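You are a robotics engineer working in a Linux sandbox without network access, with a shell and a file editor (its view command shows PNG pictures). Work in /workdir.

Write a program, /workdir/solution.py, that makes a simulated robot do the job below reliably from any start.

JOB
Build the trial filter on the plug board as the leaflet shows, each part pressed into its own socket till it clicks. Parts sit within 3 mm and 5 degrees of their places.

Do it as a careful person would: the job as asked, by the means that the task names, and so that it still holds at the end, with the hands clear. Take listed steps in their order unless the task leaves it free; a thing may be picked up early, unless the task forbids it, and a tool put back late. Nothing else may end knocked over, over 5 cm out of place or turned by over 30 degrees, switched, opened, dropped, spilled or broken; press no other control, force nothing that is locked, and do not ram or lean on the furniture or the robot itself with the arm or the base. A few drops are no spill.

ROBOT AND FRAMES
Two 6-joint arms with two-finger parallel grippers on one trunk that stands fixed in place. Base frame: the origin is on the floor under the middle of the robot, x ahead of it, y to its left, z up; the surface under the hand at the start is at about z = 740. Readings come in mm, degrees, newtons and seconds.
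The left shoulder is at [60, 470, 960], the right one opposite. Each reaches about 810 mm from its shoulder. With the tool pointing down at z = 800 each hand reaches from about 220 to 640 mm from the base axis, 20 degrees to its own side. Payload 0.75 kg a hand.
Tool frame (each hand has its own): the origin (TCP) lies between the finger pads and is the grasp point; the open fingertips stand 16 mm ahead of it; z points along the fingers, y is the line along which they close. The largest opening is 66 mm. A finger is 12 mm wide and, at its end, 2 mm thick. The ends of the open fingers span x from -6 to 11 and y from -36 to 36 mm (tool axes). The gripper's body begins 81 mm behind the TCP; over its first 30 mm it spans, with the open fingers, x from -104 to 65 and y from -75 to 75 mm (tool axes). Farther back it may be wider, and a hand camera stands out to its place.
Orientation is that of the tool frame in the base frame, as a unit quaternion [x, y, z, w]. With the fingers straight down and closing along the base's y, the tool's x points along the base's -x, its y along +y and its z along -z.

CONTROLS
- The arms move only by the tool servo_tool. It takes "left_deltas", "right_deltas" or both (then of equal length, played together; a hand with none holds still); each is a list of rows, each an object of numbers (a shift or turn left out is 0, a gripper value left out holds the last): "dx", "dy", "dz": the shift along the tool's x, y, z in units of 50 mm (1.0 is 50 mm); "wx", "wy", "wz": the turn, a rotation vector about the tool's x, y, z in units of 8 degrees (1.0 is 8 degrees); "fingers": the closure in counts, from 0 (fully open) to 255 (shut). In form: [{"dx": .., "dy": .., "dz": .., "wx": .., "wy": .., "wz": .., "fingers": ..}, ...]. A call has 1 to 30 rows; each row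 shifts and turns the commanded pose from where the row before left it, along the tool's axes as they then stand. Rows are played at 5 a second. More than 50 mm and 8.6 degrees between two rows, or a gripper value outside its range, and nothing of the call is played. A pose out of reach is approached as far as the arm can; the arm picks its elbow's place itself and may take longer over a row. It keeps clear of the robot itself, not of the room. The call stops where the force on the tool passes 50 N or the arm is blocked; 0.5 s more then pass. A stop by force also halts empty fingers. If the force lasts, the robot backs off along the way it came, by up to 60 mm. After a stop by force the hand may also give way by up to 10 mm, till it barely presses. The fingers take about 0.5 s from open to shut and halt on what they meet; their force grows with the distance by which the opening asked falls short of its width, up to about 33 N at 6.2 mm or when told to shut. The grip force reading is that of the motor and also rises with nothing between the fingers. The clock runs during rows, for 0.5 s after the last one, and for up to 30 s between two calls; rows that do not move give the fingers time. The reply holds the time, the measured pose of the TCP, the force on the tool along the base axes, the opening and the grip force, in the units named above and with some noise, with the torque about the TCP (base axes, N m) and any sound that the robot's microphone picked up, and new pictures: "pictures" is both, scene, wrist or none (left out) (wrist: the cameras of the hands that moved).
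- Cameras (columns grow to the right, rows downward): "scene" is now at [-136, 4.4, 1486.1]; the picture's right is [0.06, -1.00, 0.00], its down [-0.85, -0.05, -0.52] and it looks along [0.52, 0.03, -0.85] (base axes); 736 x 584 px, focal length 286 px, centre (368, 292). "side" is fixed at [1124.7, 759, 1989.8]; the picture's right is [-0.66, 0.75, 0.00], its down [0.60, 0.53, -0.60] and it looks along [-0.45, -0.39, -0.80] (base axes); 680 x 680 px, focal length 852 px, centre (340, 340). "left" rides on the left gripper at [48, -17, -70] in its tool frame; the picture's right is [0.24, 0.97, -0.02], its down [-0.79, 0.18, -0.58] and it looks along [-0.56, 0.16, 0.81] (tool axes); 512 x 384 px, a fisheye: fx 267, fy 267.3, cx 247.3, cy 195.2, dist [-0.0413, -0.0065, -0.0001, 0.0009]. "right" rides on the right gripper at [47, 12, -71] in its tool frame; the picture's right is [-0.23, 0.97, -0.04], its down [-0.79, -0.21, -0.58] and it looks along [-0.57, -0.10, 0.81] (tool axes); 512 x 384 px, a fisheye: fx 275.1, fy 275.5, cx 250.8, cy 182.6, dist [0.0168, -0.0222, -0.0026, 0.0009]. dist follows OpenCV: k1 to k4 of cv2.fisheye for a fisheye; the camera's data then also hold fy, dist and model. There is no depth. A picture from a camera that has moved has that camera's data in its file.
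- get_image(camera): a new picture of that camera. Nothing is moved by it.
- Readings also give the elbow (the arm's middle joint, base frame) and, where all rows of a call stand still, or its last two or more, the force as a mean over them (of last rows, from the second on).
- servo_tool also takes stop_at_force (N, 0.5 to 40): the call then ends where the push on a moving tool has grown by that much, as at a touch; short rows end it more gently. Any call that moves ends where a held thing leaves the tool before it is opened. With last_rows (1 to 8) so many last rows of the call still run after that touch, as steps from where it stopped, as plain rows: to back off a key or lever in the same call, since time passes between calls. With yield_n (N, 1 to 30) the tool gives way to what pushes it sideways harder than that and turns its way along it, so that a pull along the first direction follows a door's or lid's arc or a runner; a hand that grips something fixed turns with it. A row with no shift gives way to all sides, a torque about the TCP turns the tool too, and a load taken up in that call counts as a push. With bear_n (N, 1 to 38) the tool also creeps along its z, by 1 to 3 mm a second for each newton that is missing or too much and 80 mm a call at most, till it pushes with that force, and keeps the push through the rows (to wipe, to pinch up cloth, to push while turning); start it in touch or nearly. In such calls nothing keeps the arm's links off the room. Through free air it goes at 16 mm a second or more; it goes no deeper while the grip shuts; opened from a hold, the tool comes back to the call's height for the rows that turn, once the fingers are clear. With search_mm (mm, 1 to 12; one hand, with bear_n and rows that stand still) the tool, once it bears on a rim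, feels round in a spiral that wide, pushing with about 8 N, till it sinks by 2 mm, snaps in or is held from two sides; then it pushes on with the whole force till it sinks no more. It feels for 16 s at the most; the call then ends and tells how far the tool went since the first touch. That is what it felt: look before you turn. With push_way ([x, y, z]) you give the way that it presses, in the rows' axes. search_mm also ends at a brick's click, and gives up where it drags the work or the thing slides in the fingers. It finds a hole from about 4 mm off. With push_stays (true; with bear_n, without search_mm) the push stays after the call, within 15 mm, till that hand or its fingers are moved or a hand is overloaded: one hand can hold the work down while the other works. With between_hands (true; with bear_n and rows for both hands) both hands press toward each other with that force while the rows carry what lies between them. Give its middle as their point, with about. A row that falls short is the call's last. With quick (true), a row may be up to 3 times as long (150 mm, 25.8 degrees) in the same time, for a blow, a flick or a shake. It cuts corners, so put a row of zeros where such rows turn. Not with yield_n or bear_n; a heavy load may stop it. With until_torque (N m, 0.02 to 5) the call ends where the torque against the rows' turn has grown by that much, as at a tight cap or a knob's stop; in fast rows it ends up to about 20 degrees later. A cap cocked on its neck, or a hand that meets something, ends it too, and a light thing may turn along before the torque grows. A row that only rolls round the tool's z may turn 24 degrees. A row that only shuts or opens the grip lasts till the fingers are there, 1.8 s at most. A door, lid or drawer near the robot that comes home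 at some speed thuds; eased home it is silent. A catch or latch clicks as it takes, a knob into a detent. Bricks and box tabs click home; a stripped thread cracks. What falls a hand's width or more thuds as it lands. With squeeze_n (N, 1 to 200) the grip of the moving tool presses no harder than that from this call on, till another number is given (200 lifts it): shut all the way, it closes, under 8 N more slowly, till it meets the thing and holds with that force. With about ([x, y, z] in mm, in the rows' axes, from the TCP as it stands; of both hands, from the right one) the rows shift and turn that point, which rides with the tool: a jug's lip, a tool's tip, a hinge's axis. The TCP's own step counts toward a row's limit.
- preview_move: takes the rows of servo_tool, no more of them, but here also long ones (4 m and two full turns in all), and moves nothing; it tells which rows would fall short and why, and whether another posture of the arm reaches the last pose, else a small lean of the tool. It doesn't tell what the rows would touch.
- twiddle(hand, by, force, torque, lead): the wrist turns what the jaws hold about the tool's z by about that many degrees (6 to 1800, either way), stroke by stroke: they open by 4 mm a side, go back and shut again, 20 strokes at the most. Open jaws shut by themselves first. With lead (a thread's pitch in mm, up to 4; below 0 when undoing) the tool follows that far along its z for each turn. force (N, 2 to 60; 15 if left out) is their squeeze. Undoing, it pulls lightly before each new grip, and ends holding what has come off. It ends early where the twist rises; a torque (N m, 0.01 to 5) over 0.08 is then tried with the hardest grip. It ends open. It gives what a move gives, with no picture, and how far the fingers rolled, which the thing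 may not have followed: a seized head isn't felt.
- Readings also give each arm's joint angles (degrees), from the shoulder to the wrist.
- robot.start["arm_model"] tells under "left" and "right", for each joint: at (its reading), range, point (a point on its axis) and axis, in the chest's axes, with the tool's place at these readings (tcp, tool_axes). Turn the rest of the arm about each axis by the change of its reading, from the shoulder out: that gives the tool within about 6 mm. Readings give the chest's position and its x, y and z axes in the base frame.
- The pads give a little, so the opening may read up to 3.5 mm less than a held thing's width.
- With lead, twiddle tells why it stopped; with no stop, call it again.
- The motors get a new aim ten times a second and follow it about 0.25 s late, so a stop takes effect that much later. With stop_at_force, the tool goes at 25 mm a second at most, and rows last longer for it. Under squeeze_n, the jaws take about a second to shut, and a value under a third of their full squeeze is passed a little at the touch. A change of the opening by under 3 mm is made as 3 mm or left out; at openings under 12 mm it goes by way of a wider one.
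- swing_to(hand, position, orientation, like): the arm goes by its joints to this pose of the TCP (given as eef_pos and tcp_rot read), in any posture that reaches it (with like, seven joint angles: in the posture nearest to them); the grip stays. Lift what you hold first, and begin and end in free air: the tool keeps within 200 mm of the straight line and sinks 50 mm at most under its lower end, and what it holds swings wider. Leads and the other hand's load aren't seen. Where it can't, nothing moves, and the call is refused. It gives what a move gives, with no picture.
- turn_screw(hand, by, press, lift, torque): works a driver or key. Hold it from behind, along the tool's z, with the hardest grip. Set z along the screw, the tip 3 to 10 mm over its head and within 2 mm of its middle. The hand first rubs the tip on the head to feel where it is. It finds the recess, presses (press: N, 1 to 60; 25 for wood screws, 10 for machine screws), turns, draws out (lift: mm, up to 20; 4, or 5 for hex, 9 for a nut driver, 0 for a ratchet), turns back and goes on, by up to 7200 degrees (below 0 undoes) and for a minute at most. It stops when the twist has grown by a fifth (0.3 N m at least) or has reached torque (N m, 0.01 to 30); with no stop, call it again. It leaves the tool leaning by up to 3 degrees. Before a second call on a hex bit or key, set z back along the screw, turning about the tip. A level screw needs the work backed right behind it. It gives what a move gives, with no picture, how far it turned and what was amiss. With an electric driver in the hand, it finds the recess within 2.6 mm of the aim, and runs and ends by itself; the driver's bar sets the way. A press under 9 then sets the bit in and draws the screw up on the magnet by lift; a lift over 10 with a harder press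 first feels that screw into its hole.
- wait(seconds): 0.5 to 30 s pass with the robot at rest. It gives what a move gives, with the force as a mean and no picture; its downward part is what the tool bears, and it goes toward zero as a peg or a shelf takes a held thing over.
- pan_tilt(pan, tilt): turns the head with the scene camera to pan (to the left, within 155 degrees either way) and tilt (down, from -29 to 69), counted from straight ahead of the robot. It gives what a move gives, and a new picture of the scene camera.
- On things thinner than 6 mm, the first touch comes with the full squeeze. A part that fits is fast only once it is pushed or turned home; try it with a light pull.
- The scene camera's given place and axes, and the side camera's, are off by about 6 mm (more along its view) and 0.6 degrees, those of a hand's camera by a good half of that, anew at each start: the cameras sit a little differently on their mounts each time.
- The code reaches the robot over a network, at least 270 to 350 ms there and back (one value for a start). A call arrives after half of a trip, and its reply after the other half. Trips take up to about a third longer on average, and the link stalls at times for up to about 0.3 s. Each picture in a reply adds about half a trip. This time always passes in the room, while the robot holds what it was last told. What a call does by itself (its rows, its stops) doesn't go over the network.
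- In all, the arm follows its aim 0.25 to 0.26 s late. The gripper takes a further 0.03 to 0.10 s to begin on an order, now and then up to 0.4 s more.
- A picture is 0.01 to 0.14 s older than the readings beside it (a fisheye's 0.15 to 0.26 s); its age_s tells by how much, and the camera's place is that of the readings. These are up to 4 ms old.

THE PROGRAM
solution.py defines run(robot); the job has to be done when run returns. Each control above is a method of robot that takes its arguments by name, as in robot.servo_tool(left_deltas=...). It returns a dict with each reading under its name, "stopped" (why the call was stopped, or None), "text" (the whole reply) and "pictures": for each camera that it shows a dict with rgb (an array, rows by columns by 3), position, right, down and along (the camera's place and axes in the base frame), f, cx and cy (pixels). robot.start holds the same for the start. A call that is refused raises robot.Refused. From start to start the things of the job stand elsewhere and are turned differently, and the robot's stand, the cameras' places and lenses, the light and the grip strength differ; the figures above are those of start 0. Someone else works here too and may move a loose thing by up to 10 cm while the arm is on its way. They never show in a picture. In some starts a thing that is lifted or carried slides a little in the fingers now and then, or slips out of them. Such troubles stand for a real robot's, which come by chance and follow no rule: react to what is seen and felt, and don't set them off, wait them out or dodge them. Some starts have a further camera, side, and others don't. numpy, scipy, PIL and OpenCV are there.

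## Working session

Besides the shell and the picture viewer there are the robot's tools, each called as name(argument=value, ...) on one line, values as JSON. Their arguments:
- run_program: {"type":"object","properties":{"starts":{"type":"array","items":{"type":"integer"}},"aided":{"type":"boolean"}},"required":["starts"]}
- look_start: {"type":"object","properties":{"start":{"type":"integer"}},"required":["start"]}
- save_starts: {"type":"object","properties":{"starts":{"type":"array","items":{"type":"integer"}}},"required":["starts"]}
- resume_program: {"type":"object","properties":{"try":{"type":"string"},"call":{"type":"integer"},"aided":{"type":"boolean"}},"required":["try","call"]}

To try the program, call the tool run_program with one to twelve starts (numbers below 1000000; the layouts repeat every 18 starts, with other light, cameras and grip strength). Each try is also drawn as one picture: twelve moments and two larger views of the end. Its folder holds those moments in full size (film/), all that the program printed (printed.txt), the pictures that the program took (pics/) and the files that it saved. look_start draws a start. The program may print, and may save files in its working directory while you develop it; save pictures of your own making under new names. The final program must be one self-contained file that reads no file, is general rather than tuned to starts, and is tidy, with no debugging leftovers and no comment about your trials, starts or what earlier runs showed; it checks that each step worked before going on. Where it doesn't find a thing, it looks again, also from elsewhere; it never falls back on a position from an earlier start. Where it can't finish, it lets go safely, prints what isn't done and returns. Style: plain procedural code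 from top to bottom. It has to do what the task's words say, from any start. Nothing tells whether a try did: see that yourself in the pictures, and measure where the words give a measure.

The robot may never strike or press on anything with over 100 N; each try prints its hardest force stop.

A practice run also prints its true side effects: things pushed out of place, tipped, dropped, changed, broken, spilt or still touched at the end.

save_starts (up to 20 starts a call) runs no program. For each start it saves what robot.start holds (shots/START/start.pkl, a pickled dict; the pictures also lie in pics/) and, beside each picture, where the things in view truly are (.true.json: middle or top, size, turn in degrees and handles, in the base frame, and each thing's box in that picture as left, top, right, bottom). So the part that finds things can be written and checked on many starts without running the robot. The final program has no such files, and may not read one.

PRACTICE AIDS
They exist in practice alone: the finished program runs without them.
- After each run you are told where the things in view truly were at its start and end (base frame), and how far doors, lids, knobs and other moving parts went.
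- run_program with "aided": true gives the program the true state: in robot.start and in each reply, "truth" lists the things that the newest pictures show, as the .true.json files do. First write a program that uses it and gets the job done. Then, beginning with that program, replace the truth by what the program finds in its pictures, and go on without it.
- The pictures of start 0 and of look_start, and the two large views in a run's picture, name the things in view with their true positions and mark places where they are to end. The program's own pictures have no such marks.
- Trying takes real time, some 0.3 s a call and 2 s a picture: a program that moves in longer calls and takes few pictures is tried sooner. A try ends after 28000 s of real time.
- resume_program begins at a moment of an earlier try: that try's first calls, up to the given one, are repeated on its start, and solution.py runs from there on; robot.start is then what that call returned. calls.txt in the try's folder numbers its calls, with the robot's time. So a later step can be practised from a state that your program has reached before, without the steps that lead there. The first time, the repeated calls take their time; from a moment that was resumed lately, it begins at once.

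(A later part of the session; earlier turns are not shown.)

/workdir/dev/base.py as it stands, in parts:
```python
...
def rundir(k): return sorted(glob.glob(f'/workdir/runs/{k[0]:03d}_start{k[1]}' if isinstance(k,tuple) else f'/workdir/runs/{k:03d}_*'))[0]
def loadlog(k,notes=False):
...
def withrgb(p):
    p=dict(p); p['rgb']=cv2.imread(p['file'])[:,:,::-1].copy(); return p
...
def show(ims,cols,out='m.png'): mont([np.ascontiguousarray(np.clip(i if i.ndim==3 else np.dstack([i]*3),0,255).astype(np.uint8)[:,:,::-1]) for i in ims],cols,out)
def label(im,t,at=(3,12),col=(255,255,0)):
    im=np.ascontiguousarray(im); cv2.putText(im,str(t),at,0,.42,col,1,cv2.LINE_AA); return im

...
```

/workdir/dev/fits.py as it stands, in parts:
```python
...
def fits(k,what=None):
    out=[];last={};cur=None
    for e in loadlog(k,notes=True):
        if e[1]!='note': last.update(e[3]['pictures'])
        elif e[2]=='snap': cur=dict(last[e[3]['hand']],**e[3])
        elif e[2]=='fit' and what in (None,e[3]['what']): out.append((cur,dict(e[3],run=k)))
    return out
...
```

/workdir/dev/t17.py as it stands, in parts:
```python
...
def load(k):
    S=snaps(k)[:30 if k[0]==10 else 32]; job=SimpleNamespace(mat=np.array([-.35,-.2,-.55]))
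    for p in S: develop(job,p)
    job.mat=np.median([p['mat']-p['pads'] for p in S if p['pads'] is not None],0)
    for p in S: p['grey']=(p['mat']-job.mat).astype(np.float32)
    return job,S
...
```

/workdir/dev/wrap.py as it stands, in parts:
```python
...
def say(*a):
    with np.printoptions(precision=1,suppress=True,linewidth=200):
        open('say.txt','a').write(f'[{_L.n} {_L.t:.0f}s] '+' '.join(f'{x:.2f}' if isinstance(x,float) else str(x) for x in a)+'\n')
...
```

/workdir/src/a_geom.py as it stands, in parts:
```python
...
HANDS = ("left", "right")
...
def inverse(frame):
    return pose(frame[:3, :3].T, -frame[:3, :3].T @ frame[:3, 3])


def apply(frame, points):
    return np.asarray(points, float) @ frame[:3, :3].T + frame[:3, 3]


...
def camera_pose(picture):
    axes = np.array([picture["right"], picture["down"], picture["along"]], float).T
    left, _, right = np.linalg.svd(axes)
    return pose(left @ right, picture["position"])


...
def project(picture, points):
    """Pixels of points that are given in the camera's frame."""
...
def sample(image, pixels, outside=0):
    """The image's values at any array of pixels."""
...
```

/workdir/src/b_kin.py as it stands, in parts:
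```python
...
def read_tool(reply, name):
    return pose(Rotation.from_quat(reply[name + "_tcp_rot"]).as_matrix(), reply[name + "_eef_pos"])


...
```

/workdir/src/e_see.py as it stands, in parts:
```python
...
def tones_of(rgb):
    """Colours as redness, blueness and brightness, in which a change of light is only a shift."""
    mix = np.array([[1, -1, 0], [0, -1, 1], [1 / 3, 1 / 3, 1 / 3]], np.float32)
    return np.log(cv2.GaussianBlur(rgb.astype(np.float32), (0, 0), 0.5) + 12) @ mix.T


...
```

View /workdir/m.png

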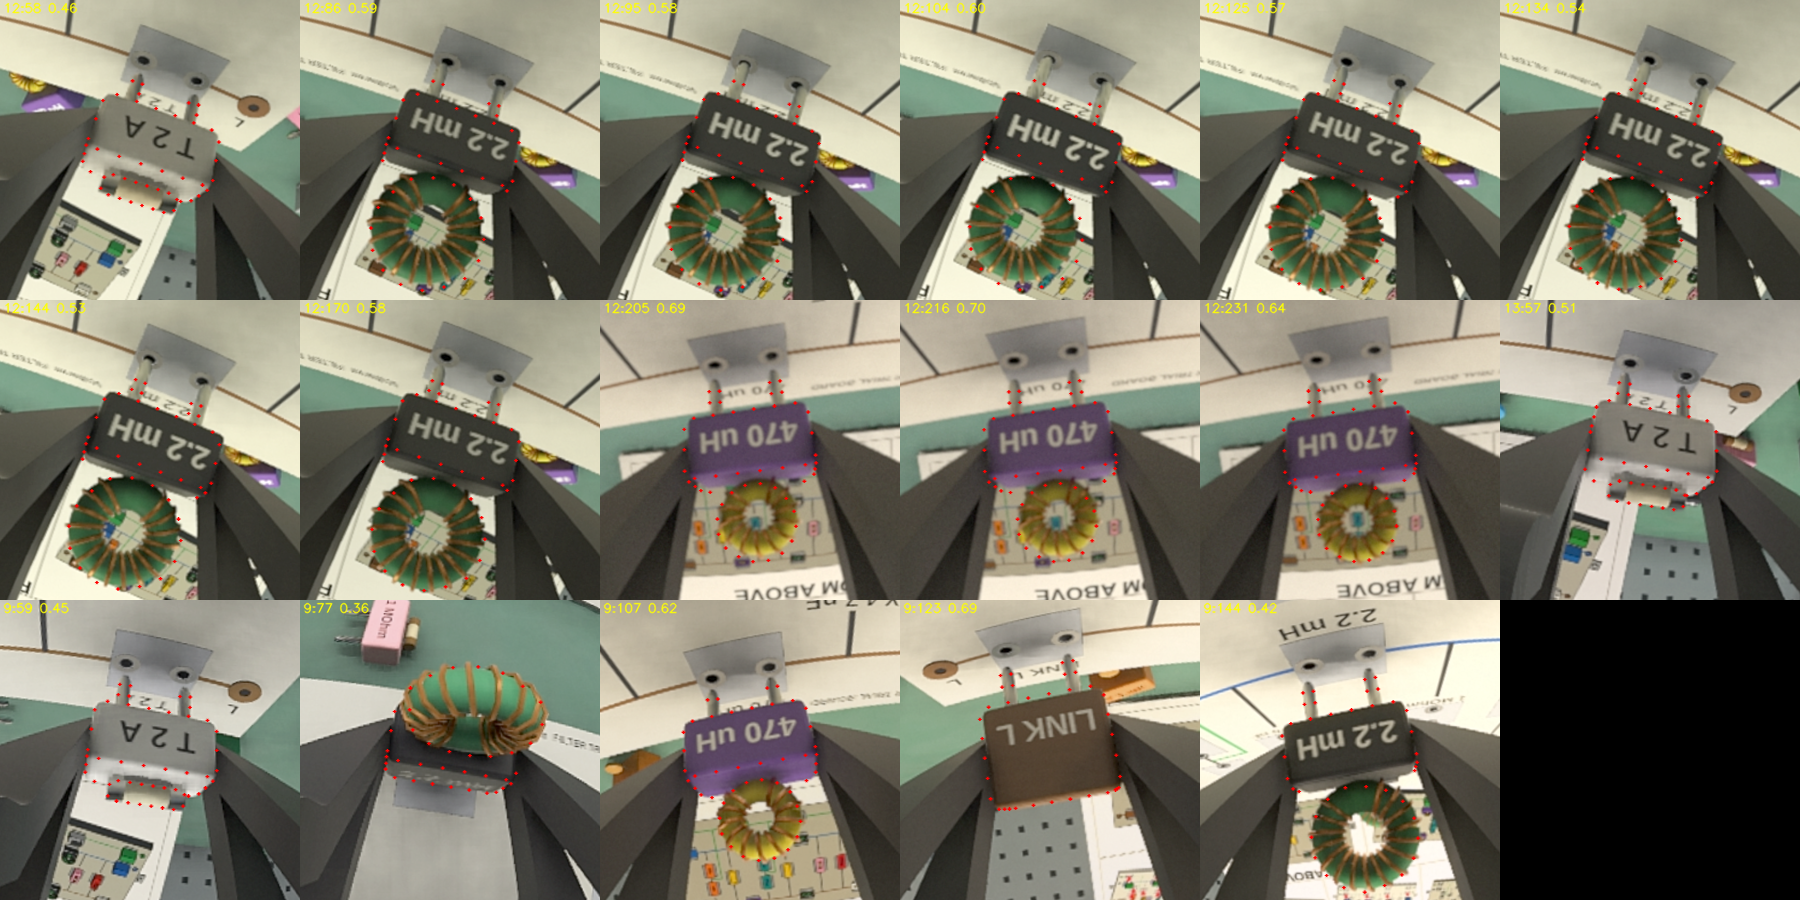

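```bash
cd /workdir && grep -n "search_mm\|bear_n\|stop_at_force" dev/*.py | cut -c1-220; grep -h "search\|felt\|spiral" runs/01[123]_*/say.txt runs/00*/printed.txt 2>/dev/null | cut -c1-300 | head -20
```

```text
dev/e1.py:28:    r=go(shifted(cmd,-60*Z),stop_at_force=8); say(r['text'])
dev/e4.py:25:    test('y2 saf',np.array([0,2,0,0,0,0.]),stop_at_force=35)
dev/e8.py:23:    r=play(job,R,[R.aim]*3,bear_n=30,search_mm=5,push_way=(-Z@T[:3,:3]).tolist()); print(r['text']); say('search',miss_of(R,S@G,tip),np.degrees(offset(tool_at(R),S@G)[3:])); snap(job,R); snap(job,L)
dev/e9.py:13:                r=play(job,a,[a.aim]*3,bear_n=f,search_mm=4,push_way=(-Z@T[:3,:3]).tolist()); say('search',miss_of(a,S@G,tip),np.degrees(offset(tool_at(a),S@G)[3:]),a.force,extra(r)); snap(job,a)
[58 149s] search [5.4 0.3 0.4] [-0.3 -0.2  1. ] [-5.8 -2.3  5.8] {'the right tool went since the first touch': [-1.3, -6.8, 0.0]}
[71 182s] search [6.2 1.1 1.2] [0.6 0.4 0.5] [-6.6  2.   7. ] {'the right tool went since the first touch': [-1.0, -3.9, 0.0]}
[84 210s] search [9.8 2.4 0.6] [0.1 0.5 1. ] [ 1.5 -5.7  5. ] {'the right tool went since the first touch': [3.1, -11.4, 0.0]}
[90 231s] search [12.2 -5.4  0.9] [0.3 0.5 1.9] [-11.1  -2.8   6. ] {'the right tool went since the first touch': [-3.3, -11.4, 0.0]}
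```

```bash
cd /workdir && sed -n 1,60p dev/t17.py; grep -n "snap" runs/016_start12/say.txt | sed -n 33,75p | cut -c1-120
```

```text
from base import *
from scipy.optimize import linear_sum_assignment
GT=pickle.load(open('dev/gt.pkl','rb'))
def drawpart(im,f,kind,P,col=(255,0,0)):
    for s in [plug(kind),*PINS]+([SHAPES[kind][1]] if SHAPES[kind][1] is not None else []):
        cv2.polylines(im,[np.round(cv2.convexHull(f(apply(P,s)).astype(np.float32))*8).astype(np.int32)],True,col,1,cv2.LINE_AA,3)
def load(k):
    S=snaps(k)[:30 if k[0]==10 else 32]; job=SimpleNamespace(mat=np.array([-.35,-.2,-.55]))
    for p in S: develop(job,p)
    job.mat=np.median([p['mat']-p['pads'] for p in S if p['pads'] is not None],0)
    for p in S: p['grey']=(p['mat']-job.mat).astype(np.float32)
    return job,S
def untone(t): return np.clip(np.exp(t@np.linalg.inv(np.array([[1,-1,0],[0,-1,1],[1/3,1/3,1/3]])).T+5.3)-12,0,255).astype(np.uint8)
if __name__=='__main__':
  ims=[]; COL=[]
  for s in map(int,sys.argv[2:]):
    t=time.time(); job,S=load((int(sys.argv[1]),s)); find_furniture(job,S); t1=time.time(); K=[k for _,k,*_ in SOCKETS]; F=[(sc,k,P) for k,(sc,P) in zip(K,sightings(job,S,K)) if sc]; t2=time.time()
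    print(s,f'{t1-t:.1f}s {t2-t1:.1f}s found',len(F),np.sort([f[0] for f in F])[[0,1,2,3,10,-1]],job.leaflet[:2,3])
    for k,P,tt in GT.get(s,[]):
        d=[(np.linalg.norm((f[2]-P)[:2,3]),np.degrees(np.arccos(min(1,f[2][:3,2]@P[:3,2]))),f[0]) for f in F if f[1]==k]; d=min(d) if d else (99,99,0)
        if d[0]>3 or d[1]>8: print('   off',k,np.array(d),P[:2,3],tt['tilt'])
    for sc,k,P in F: COL.append((s,k,plug_colour(best_views(S,middle_of(k,P),3),k,P),sc))
    G=level_grid((-590,590,-235,330),1.25,-8)[::-1]; im=np.ascontiguousarray(untone(bench_map(S,G)[0])); f=lambda P:np.c_[P[:,0]+590,G[0,0,1]-P[:,1]]/1.25
    for sc,k,P in F: drawpart(im,f,k,P,(255,0,0) if sc>.5 else (0,0,255))
    for r in job.racks: cv2.polylines(im,[cv2.convexHull(f(apply(r,block((-55,55),(-140,140),(0,)))).astype(np.int32))],True,(255,255,0))
    cv2.polylines(im,[f(apply(job.leaflet,[(-210,0,0),(210,0,0)])).astype(np.int32)],False,(255,0,255),1)
    ims.append(label(im,s))
  show(ims,2); pickle.dump(COL,open(f'dev/col{sys.argv[1]}.pkl','wb'))
110:[41 141s]    snap right 41 0 [0. 0. 0. 0. 0. 0.]
118:[51 166s]    snap left 51 172 [-0.2  0.2 -0.1 -0.2  0.1 -0.1]
126:[58 181s]    snap left 58 0 [0. 0. 0. 0. 0. 0.]
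135:[64 198s] !! {'heard': 'snap'}
138:[65 198s]    snap left 65 0 [0. 0. 0. 0. 0. 0.]
144:[70 211s]    snap right 70 0 [0. 0. 0. 0. 0. 0.]
152:[80 238s]    snap left 80 155 [-0.5  0.4 -0.  -0.2  0.  -0. ]
159:[86 251s]    snap left 86 42 [ 0.3  0.9  0.2 -0.2  0.1 -0. ]
169:[94 279s]    snap left 94 38 [-0.1  0.3 -0.1 -0.2  0.1 -0. ]
170:[95 281s]    snap left 95 43 [ 0.1  0.1 -0.1 -0.   0.1 -0. ]
180:[103 308s]    snap left 103 39 [ 0.1  0.3 -0.1 -0.3  0.1  0.1]
181:[104 310s]    snap left 104 39 [ 0.1 -0.  -0.2  0.   0.1 -0.1]
191:[112 336s]    snap left 112 34 [ 0.2  0.4  0.  -0.3  0.2  0. ]
194:[119 352s]    snap left 119 190 [ 0.3 -0.2  0.1  0.   0.1 -0. ]
201:[125 365s]    snap left 125 42 [ 0.1  0.2 -0.3 -0.1  0.   0. ]
211:[133 391s]    snap left 133 43 [ 0.1  0.  -0.1 -0.   0.  -0. ]
212:[134 394s]    snap left 134 45 [ 0.2  0.1 -0.1  0.   0.  -0. ]
223:[143 421s]    snap left 143 41 [ 0.  -0.1 -0.2 -0.   0.1  0. ]
224:[144 424s]    snap left 144 43 [ 0.2  0.   0.  -0.   0.  -0.1]
239:[158 457s]    snap left 158 43 [ 0.1 -0.  -0.1 -0.1  0.1 -0. ]
242:[165 473s]    snap left 165 190 [ 0.2 -0.1  0.1 -0.   0.   0. ]
248:[170 485s]    snap left 170 45 [ 0.1  0.1 -0.5 -0.1  0.  -0. ]
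268:[183 530s] !! {'heard': 'snap'}
271:[184 530s]    snap left 184 34 [-0.1 -0.  -0.1  0.1  0.   0.1]
277:[188 540s]    snap left 188 0 [0. 0. 0. 0. 0. 0.]
287:[200 568s]    snap right 200 186 [-0.2 -0.  -0.4  0.1 -0.1 -0. ]
293:[205 580s]    snap right 205 52 [ 0.9 -1.1 -0.9  0.3 -0.1 -0. ]
304:[215 612s]    snap right 215 45 [ 0.5 -0.7 -0.8  0.4 -0.1 -0.1]
305:[216 614s]    snap right 216 49 [ 0.8 -0.4  0.1  0.2 -0.   0. ]
320:[230 649s]    snap right 230 45 [ 0.4 -0.3 -0.1  0.2 -0.   0. ]
321:[231 651s]    snap right 231 51 [ 0.3 -0.1  0.4  0.2  0.  -0. ]
336:[244 686s]    snap right 244 47 [ 0.4 -0.2  0.2  0.1  0.   0.1]
340:[249 698s]    snap right 249 164 [-0.2 -0.5 -0.2  0.2 -0.1  0. ]
```

```bash
cd /workdir && cat > dev/u1.py <<'EOF'
from fits import *
ims=[]
for s,idx in ((12,(0,1,8)),(11,(0,3,6,12,16)),(10,(4,8,9,10)),(8,(0,5,11)),(9,(3,)),(13,(0,))):
    F=fits((16,s),'held')
    for i in idx:
        p,f=F[i]; p=withrgb(p); v=inverse(p['pose'])@f['frame']; c=project(p,apply(v,(0,0,-13))); k=4.2; W,H=440,300
        im=cv2.warpAffine(p['rgb'],np.array([[k,0,W/2-k*c[0]],[0,k,H/2-k*c[1]]]),(W,H),flags=cv2.INTER_CUBIC)
        for q in (project(p,apply(v,[(x,0,-15) for x in (-9.5,9.5)]))-c)*k+(W/2,H/2): cv2.circle(im,tuple(np.round(q*8).astype(int).tolist()),12,(255,0,0),-1,cv2.LINE_AA,3)
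        ims.append(label(im,f"{s}:{p['call']} eye {inverse(v)[:3,3].round()}",col=(0,0,255)))
show(ims[:16],4)
for s in (8,9,10,11,12,13):
    st=loadlog((16,s))[0][3]
    print(s,[ (inverse(read_tool(st,n))@camera_pose(st['pictures'][n]))[:3,3] for n in HANDS])
EOF
cd dev && python3 u1.py
```

```text
8 [array([ 53.15, -10.71, -71.13]), array([ 50.08,  15.82, -72.03])]
9 [array([ 46.8 , -18.61, -70.3 ]), array([ 47.93,   9.37, -70.09])]
10 [array([ 45.63, -16.7 , -70.88]), array([ 49.47,  12.48, -70.48])]
11 [array([ 53.89, -19.06, -73.95]), array([ 52.71,  19.32, -70.25])]
12 [array([ 47.26, -13.63, -71.5 ]), array([ 49.75,   8.88, -69.06])]
13 [array([ 45.9 , -15.82, -72.82]), array([ 50.24,  20.05, -72.84])]
```

View /workdir/m.png

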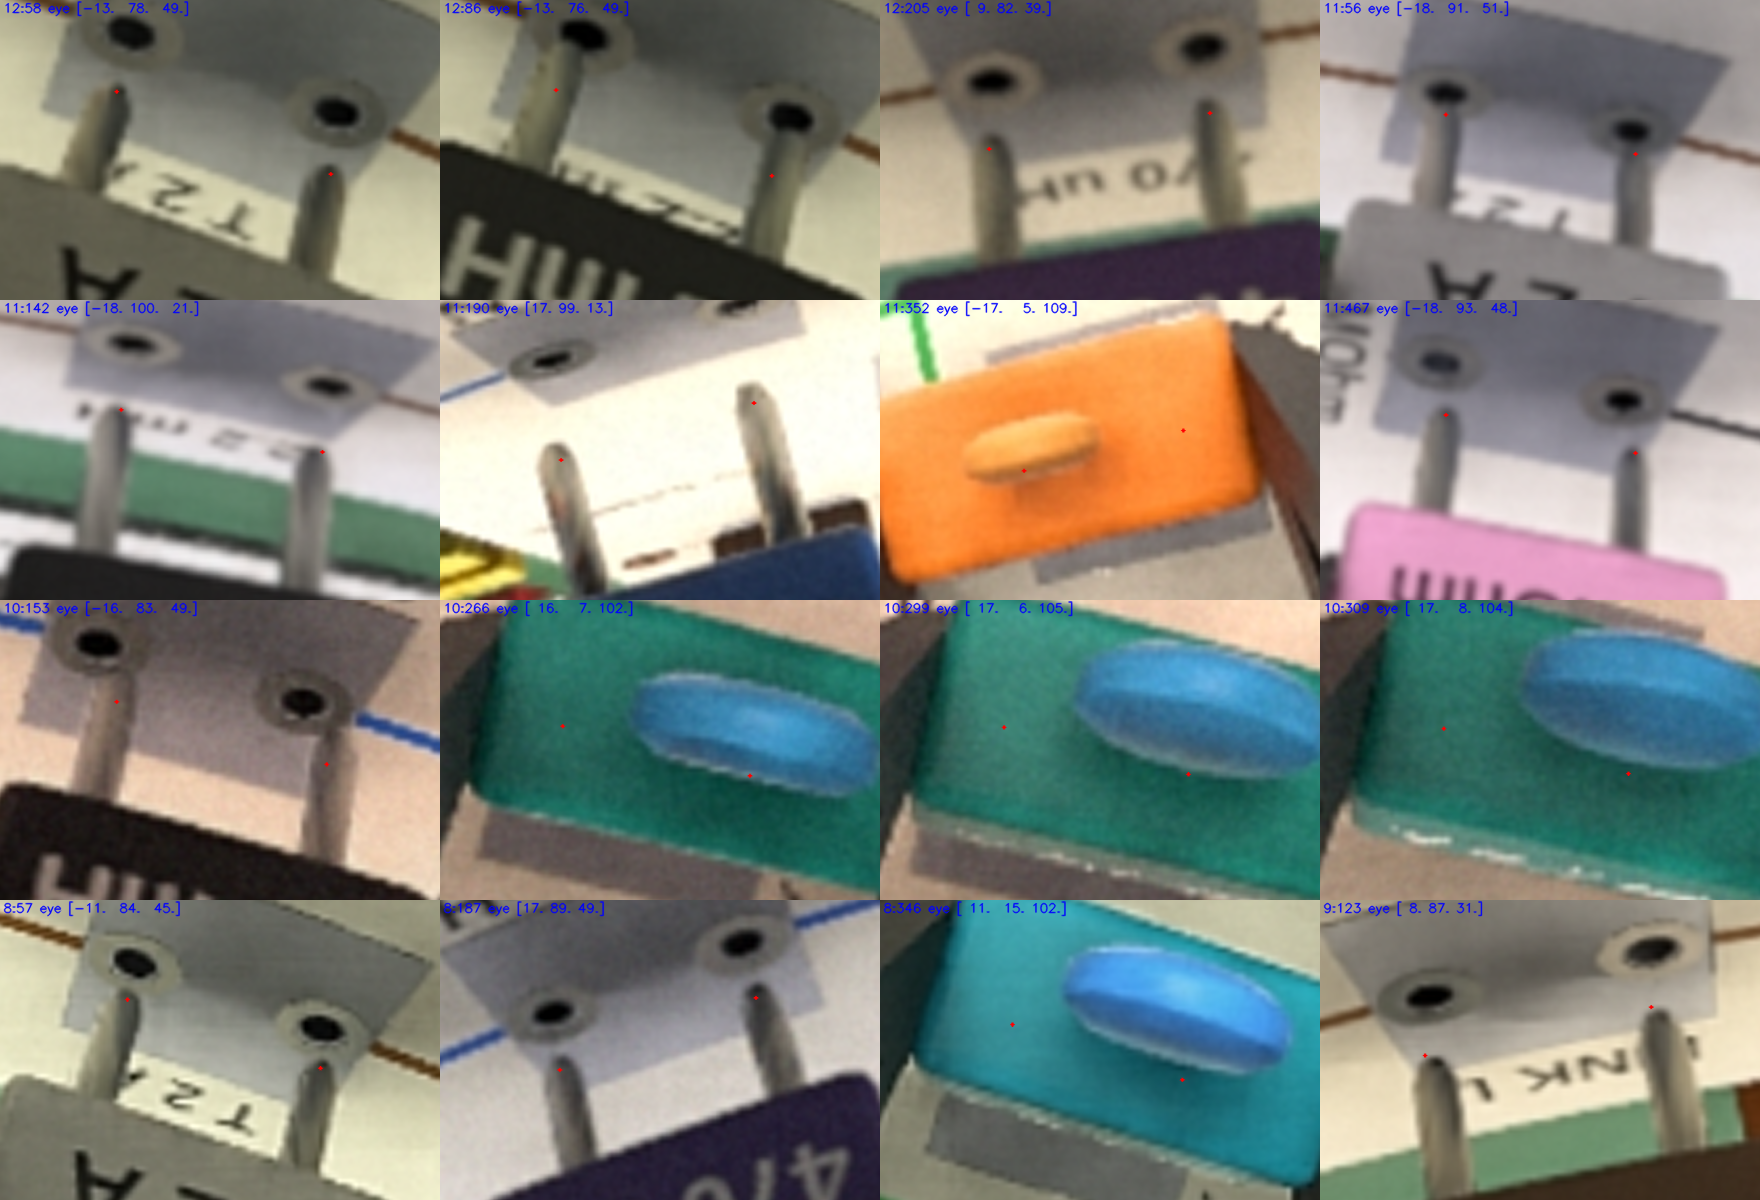

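```bash
cd /workdir && cat dev/gt.py; python3 - <<'EOF'
import json,glob
f=sorted(glob.glob('shots/0/pics/*.true.json'))[0]
t=json.load(open(f)); 
print(type(t), len(t))
for x in (t if isinstance(t,list) else t.get('things',t))[:4]: print(x)
EOF
cat dev/t21.py
```

```text
from base import *
def lying(x,y,yaw,z=TABLE+8.5):
    d=turn(Z,yaw)@X; return pose(np.array([d,Z,np.cross(d,Z)]).T,(x,y,z))
def truth(k):
    S=snaps(k)[:30 if k[0]==10 else 32]; A=notes(k,'arms')[0]['arms']; B=between(A[0]['base'],A[1]['base'],.5)
    G=level_grid((-620,620,-300,340),1,-8); acc=np.zeros(G.shape); W=np.zeros(G.shape[:2])+1e-9
    for p in S:
        c=apply(inverse(p['pose']),G); px=project(p,c); d=np.linalg.norm(c,axis=-1)
        w=sample(clear_view(p),px)*((p['pose'][2,3]+8)/d**2*300)**4; v=sample(np.log(p['rgb'].astype(np.float32)+10),px)
        m=(w>.01)&(v[...,1]-v[...,0]>.15); v-=np.median(v[m],0)
        acc+=v*w[...,None]; W+=w
    M=(acc/W[...,None]).astype(np.float32); E=np.sqrt(sum((cv2.Sobel(cv2.GaussianBlur(M,(0,0),1),5,*o)**2).sum(2) for o in ((1,0),(0,1)))); E=np.minimum(E,1)
    T=[]
    for t in things(k[1]):
        kind=t['name'].replace(' plug','')
        if kind not in SHAPES: continue
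        P=lying(*t['centre'][:2],t['yaw'],t['centre'][2]) if t.get('tilt',0)>45 else pose(turn(Z,t['yaw']),t['centre'])
        T.append((kind,P@pose(place=(0,0,15-t['size'][2]/2)),t))
    pts=np.concatenate([apply(P,[(x,8.5,z) for x in(-17,17) for z in (3,9,15)]+[(x,8.5,z) for x in (-14,-5,5,14) for z in (0,SHAPES[kind][0])]) for kind,P,t in T if t.get('tilt',0)>45])
    pts=apply(B,pts); best=(0,)
    sh=np.stack(np.meshgrid(np.arange(-15,15,.5),np.arange(-15,15,.5)),-1).reshape(-1,2)
    for a in np.arange(-2,2,.05):
        sc=sample(E,(pts@turn(Z,a).T)[None,:,:2]+sh[:,None]+(620,300)).mean(1)
        if sc.max()>best[0]: best=(sc.max(),a,sh[sc.argmax()])
    C=pose(turn(Z,best[1]),[*best[2],0])@B; out=[]
    for kind,P,t in T:
        Q=C@P; yaw=np.degrees(np.arctan2(Q[1,0],Q[0,0]))
        out.append((kind,lying(*Q[:2,3],yaw) if t.get('tilt',0)>45 else Q,t))
    print(k,best,len(out)); return out
if __name__=='__main__':
    GT=pickle.load(open('dev/gt.pkl','rb')) if os.path.exists('dev/gt.pkl') else {}
    for s in sys.argv[2:]: GT[int(s)]=truth((int(sys.argv[1]),int(s)))
    pickle.dump(GT,open('dev/gt.pkl','wb'))
<class 'dict'> 2
{'name': 'fuse plug', 'centre': [323.0, -105.0, 749.0], 'size': [34.0, 17.0, 40.0], 'yaw': -90.0, 'tilt': 90, 'foot_top_z': [740.0, 757.0], 'box': [70, 37, 102, 74]}
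{'name': 'large choke', 'centre': [481.0, -290.0, 749.0], 'size': [34.0, 17.0, 64.0], 'yaw': -82.0, 'tilt': 90, 'foot_top_z': [740.0, 758.0], 'box': [5, 120, 26, 157]}
{'name': 'small choke', 'centre': [335.0, 402.0, 749.0], 'size': [34.0, 17.0, 55.0], 'yaw': 122.0, 'tilt': 90, 'foot_top_z': [740.0, 758.0], 'box': [390, 113, 413, 149]}
{'name': 'line link', 'centre': [243.0, 550.0, 749.0], 'size': [34.0, 17.0, 43.0], 'yaw': 3.0, 'tilt': 90, 'foot_top_z': [740.0, 757.0], 'box': [453, 100, 476, 127]}
from t17 import *
import collections
def mkjob(k):
    job,S=load(k); find_furniture(job,S); job.arms=[SimpleNamespace(**a) for a in notes(k,'arms')[0]['arms']]
    job.parts=[SimpleNamespace(kind=kk,frame=P,failures=[],seated=False) for kk,P,t in GT[k[1]]]; return job
if __name__=='__main__':
  for s in map(int,sys.argv[1:]):
    job=mkjob((10,s)); t=time.time(); order=socket_order(job); print(s,order,time.time()-t)
    for i in order:
        kind=SOCKETS[i][1]; c=[p for p in job.parts if p.kind==kind and not p.seated]
        if not c: job.parts.append(SimpleNamespace(kind=kind,frame=SEATS[i],failures=[],seated=True)); continue
        p=c[0]; t=time.time(); m=plan_move(job,p,SEATS[i])
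        print(i,kind,p.frame[:3,3].round(),'%.1fs'%(time.time()-t),m and (m.arm.name,int(m.grip),float(m.opening),'%.2f %.2f'%(m.picking,m.cost),None if m.rest is None else (m.rest[:3,3].round(),m.rest[:2,2].round(1))))
        p.frame=SEATS[i]; p.seated=True
```

```bash
cd /workdir && cat > dev/u2.py <<'EOF'
from fits import *
import re
def heldset(runs):
    D=[]
    for k in runs:
        txt=open(rundir(k)+'/say.txt').read().split('\n'); H=[i for i,l in enumerate(txt) if '] held' in l]
        for (p,f),i in zip(fits(k,'held'),H):
            idx=int([l for l in txt[:i] if '=====' in l][-1].split()[3]); rest=txt[i+1:]; nxt=[j for j,l in enumerate(rest) if '] held' in l or '=====' in l]; rest=rest[:nxt[0]] if nxt else rest
            num=lambda l:np.array(re.findall(r'\[([^\]]*)\]',l)[1].split(),float)
            hov=[num(l) for l in rest if '] hover' in l]; dn=[num(l) for l in rest if '] down' in l]; ci=[num(l) for l in rest if '] circle' in l]
            first='] shut' in [l for l in txt[:i] if '] shut' in l or '] held' in l][-1]
            if hov and dn: D.append(dict(f,p=p,idx=idx,hover=hov[0],down=dn[0],circles=ci,first=first))
    return D
if __name__=='__main__':
    D=heldset([(15,s) for s in (0,6,7)]+[(16,s) for s in range(8,14)]); pickle.dump(D,open('dev/held.pkl','wb'))
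    acc=[];G=np.stack(np.meshgrid(np.arange(-20,20,.05),[0],np.arange(4,-20,-.05),indexing='ij'),-1)[:,0].transpose(1,0,2)
    for d in D:
        p=d['p']; v=inverse(p['pose'])@d['frame']; eye=inverse(v)[:3,3]
        if abs(eye[1])>60 and d['down'][2]<11.2:
            p=withrgb(p); t=tones_of(p['rgb']); g=np.sqrt(sum((cv2.Sobel(t,5,*o)**2).sum(2) for o in ((1,0),(0,1))))
            px=project(p,apply(v,G*(np.sign(eye[1]),1,1))); acc.append((sample(np.minimum(g,1),px),sample(p['rgb'],px)))
    print(len(D),len(acc))
    show([np.mean([a[0] for a in acc],0)*300,np.mean([a[1] for a in acc],0)]+[a[1] for a in acc[3::9][:4]],2)
EOF
cd dev && python3 u2.py
```

```text
87 31
```

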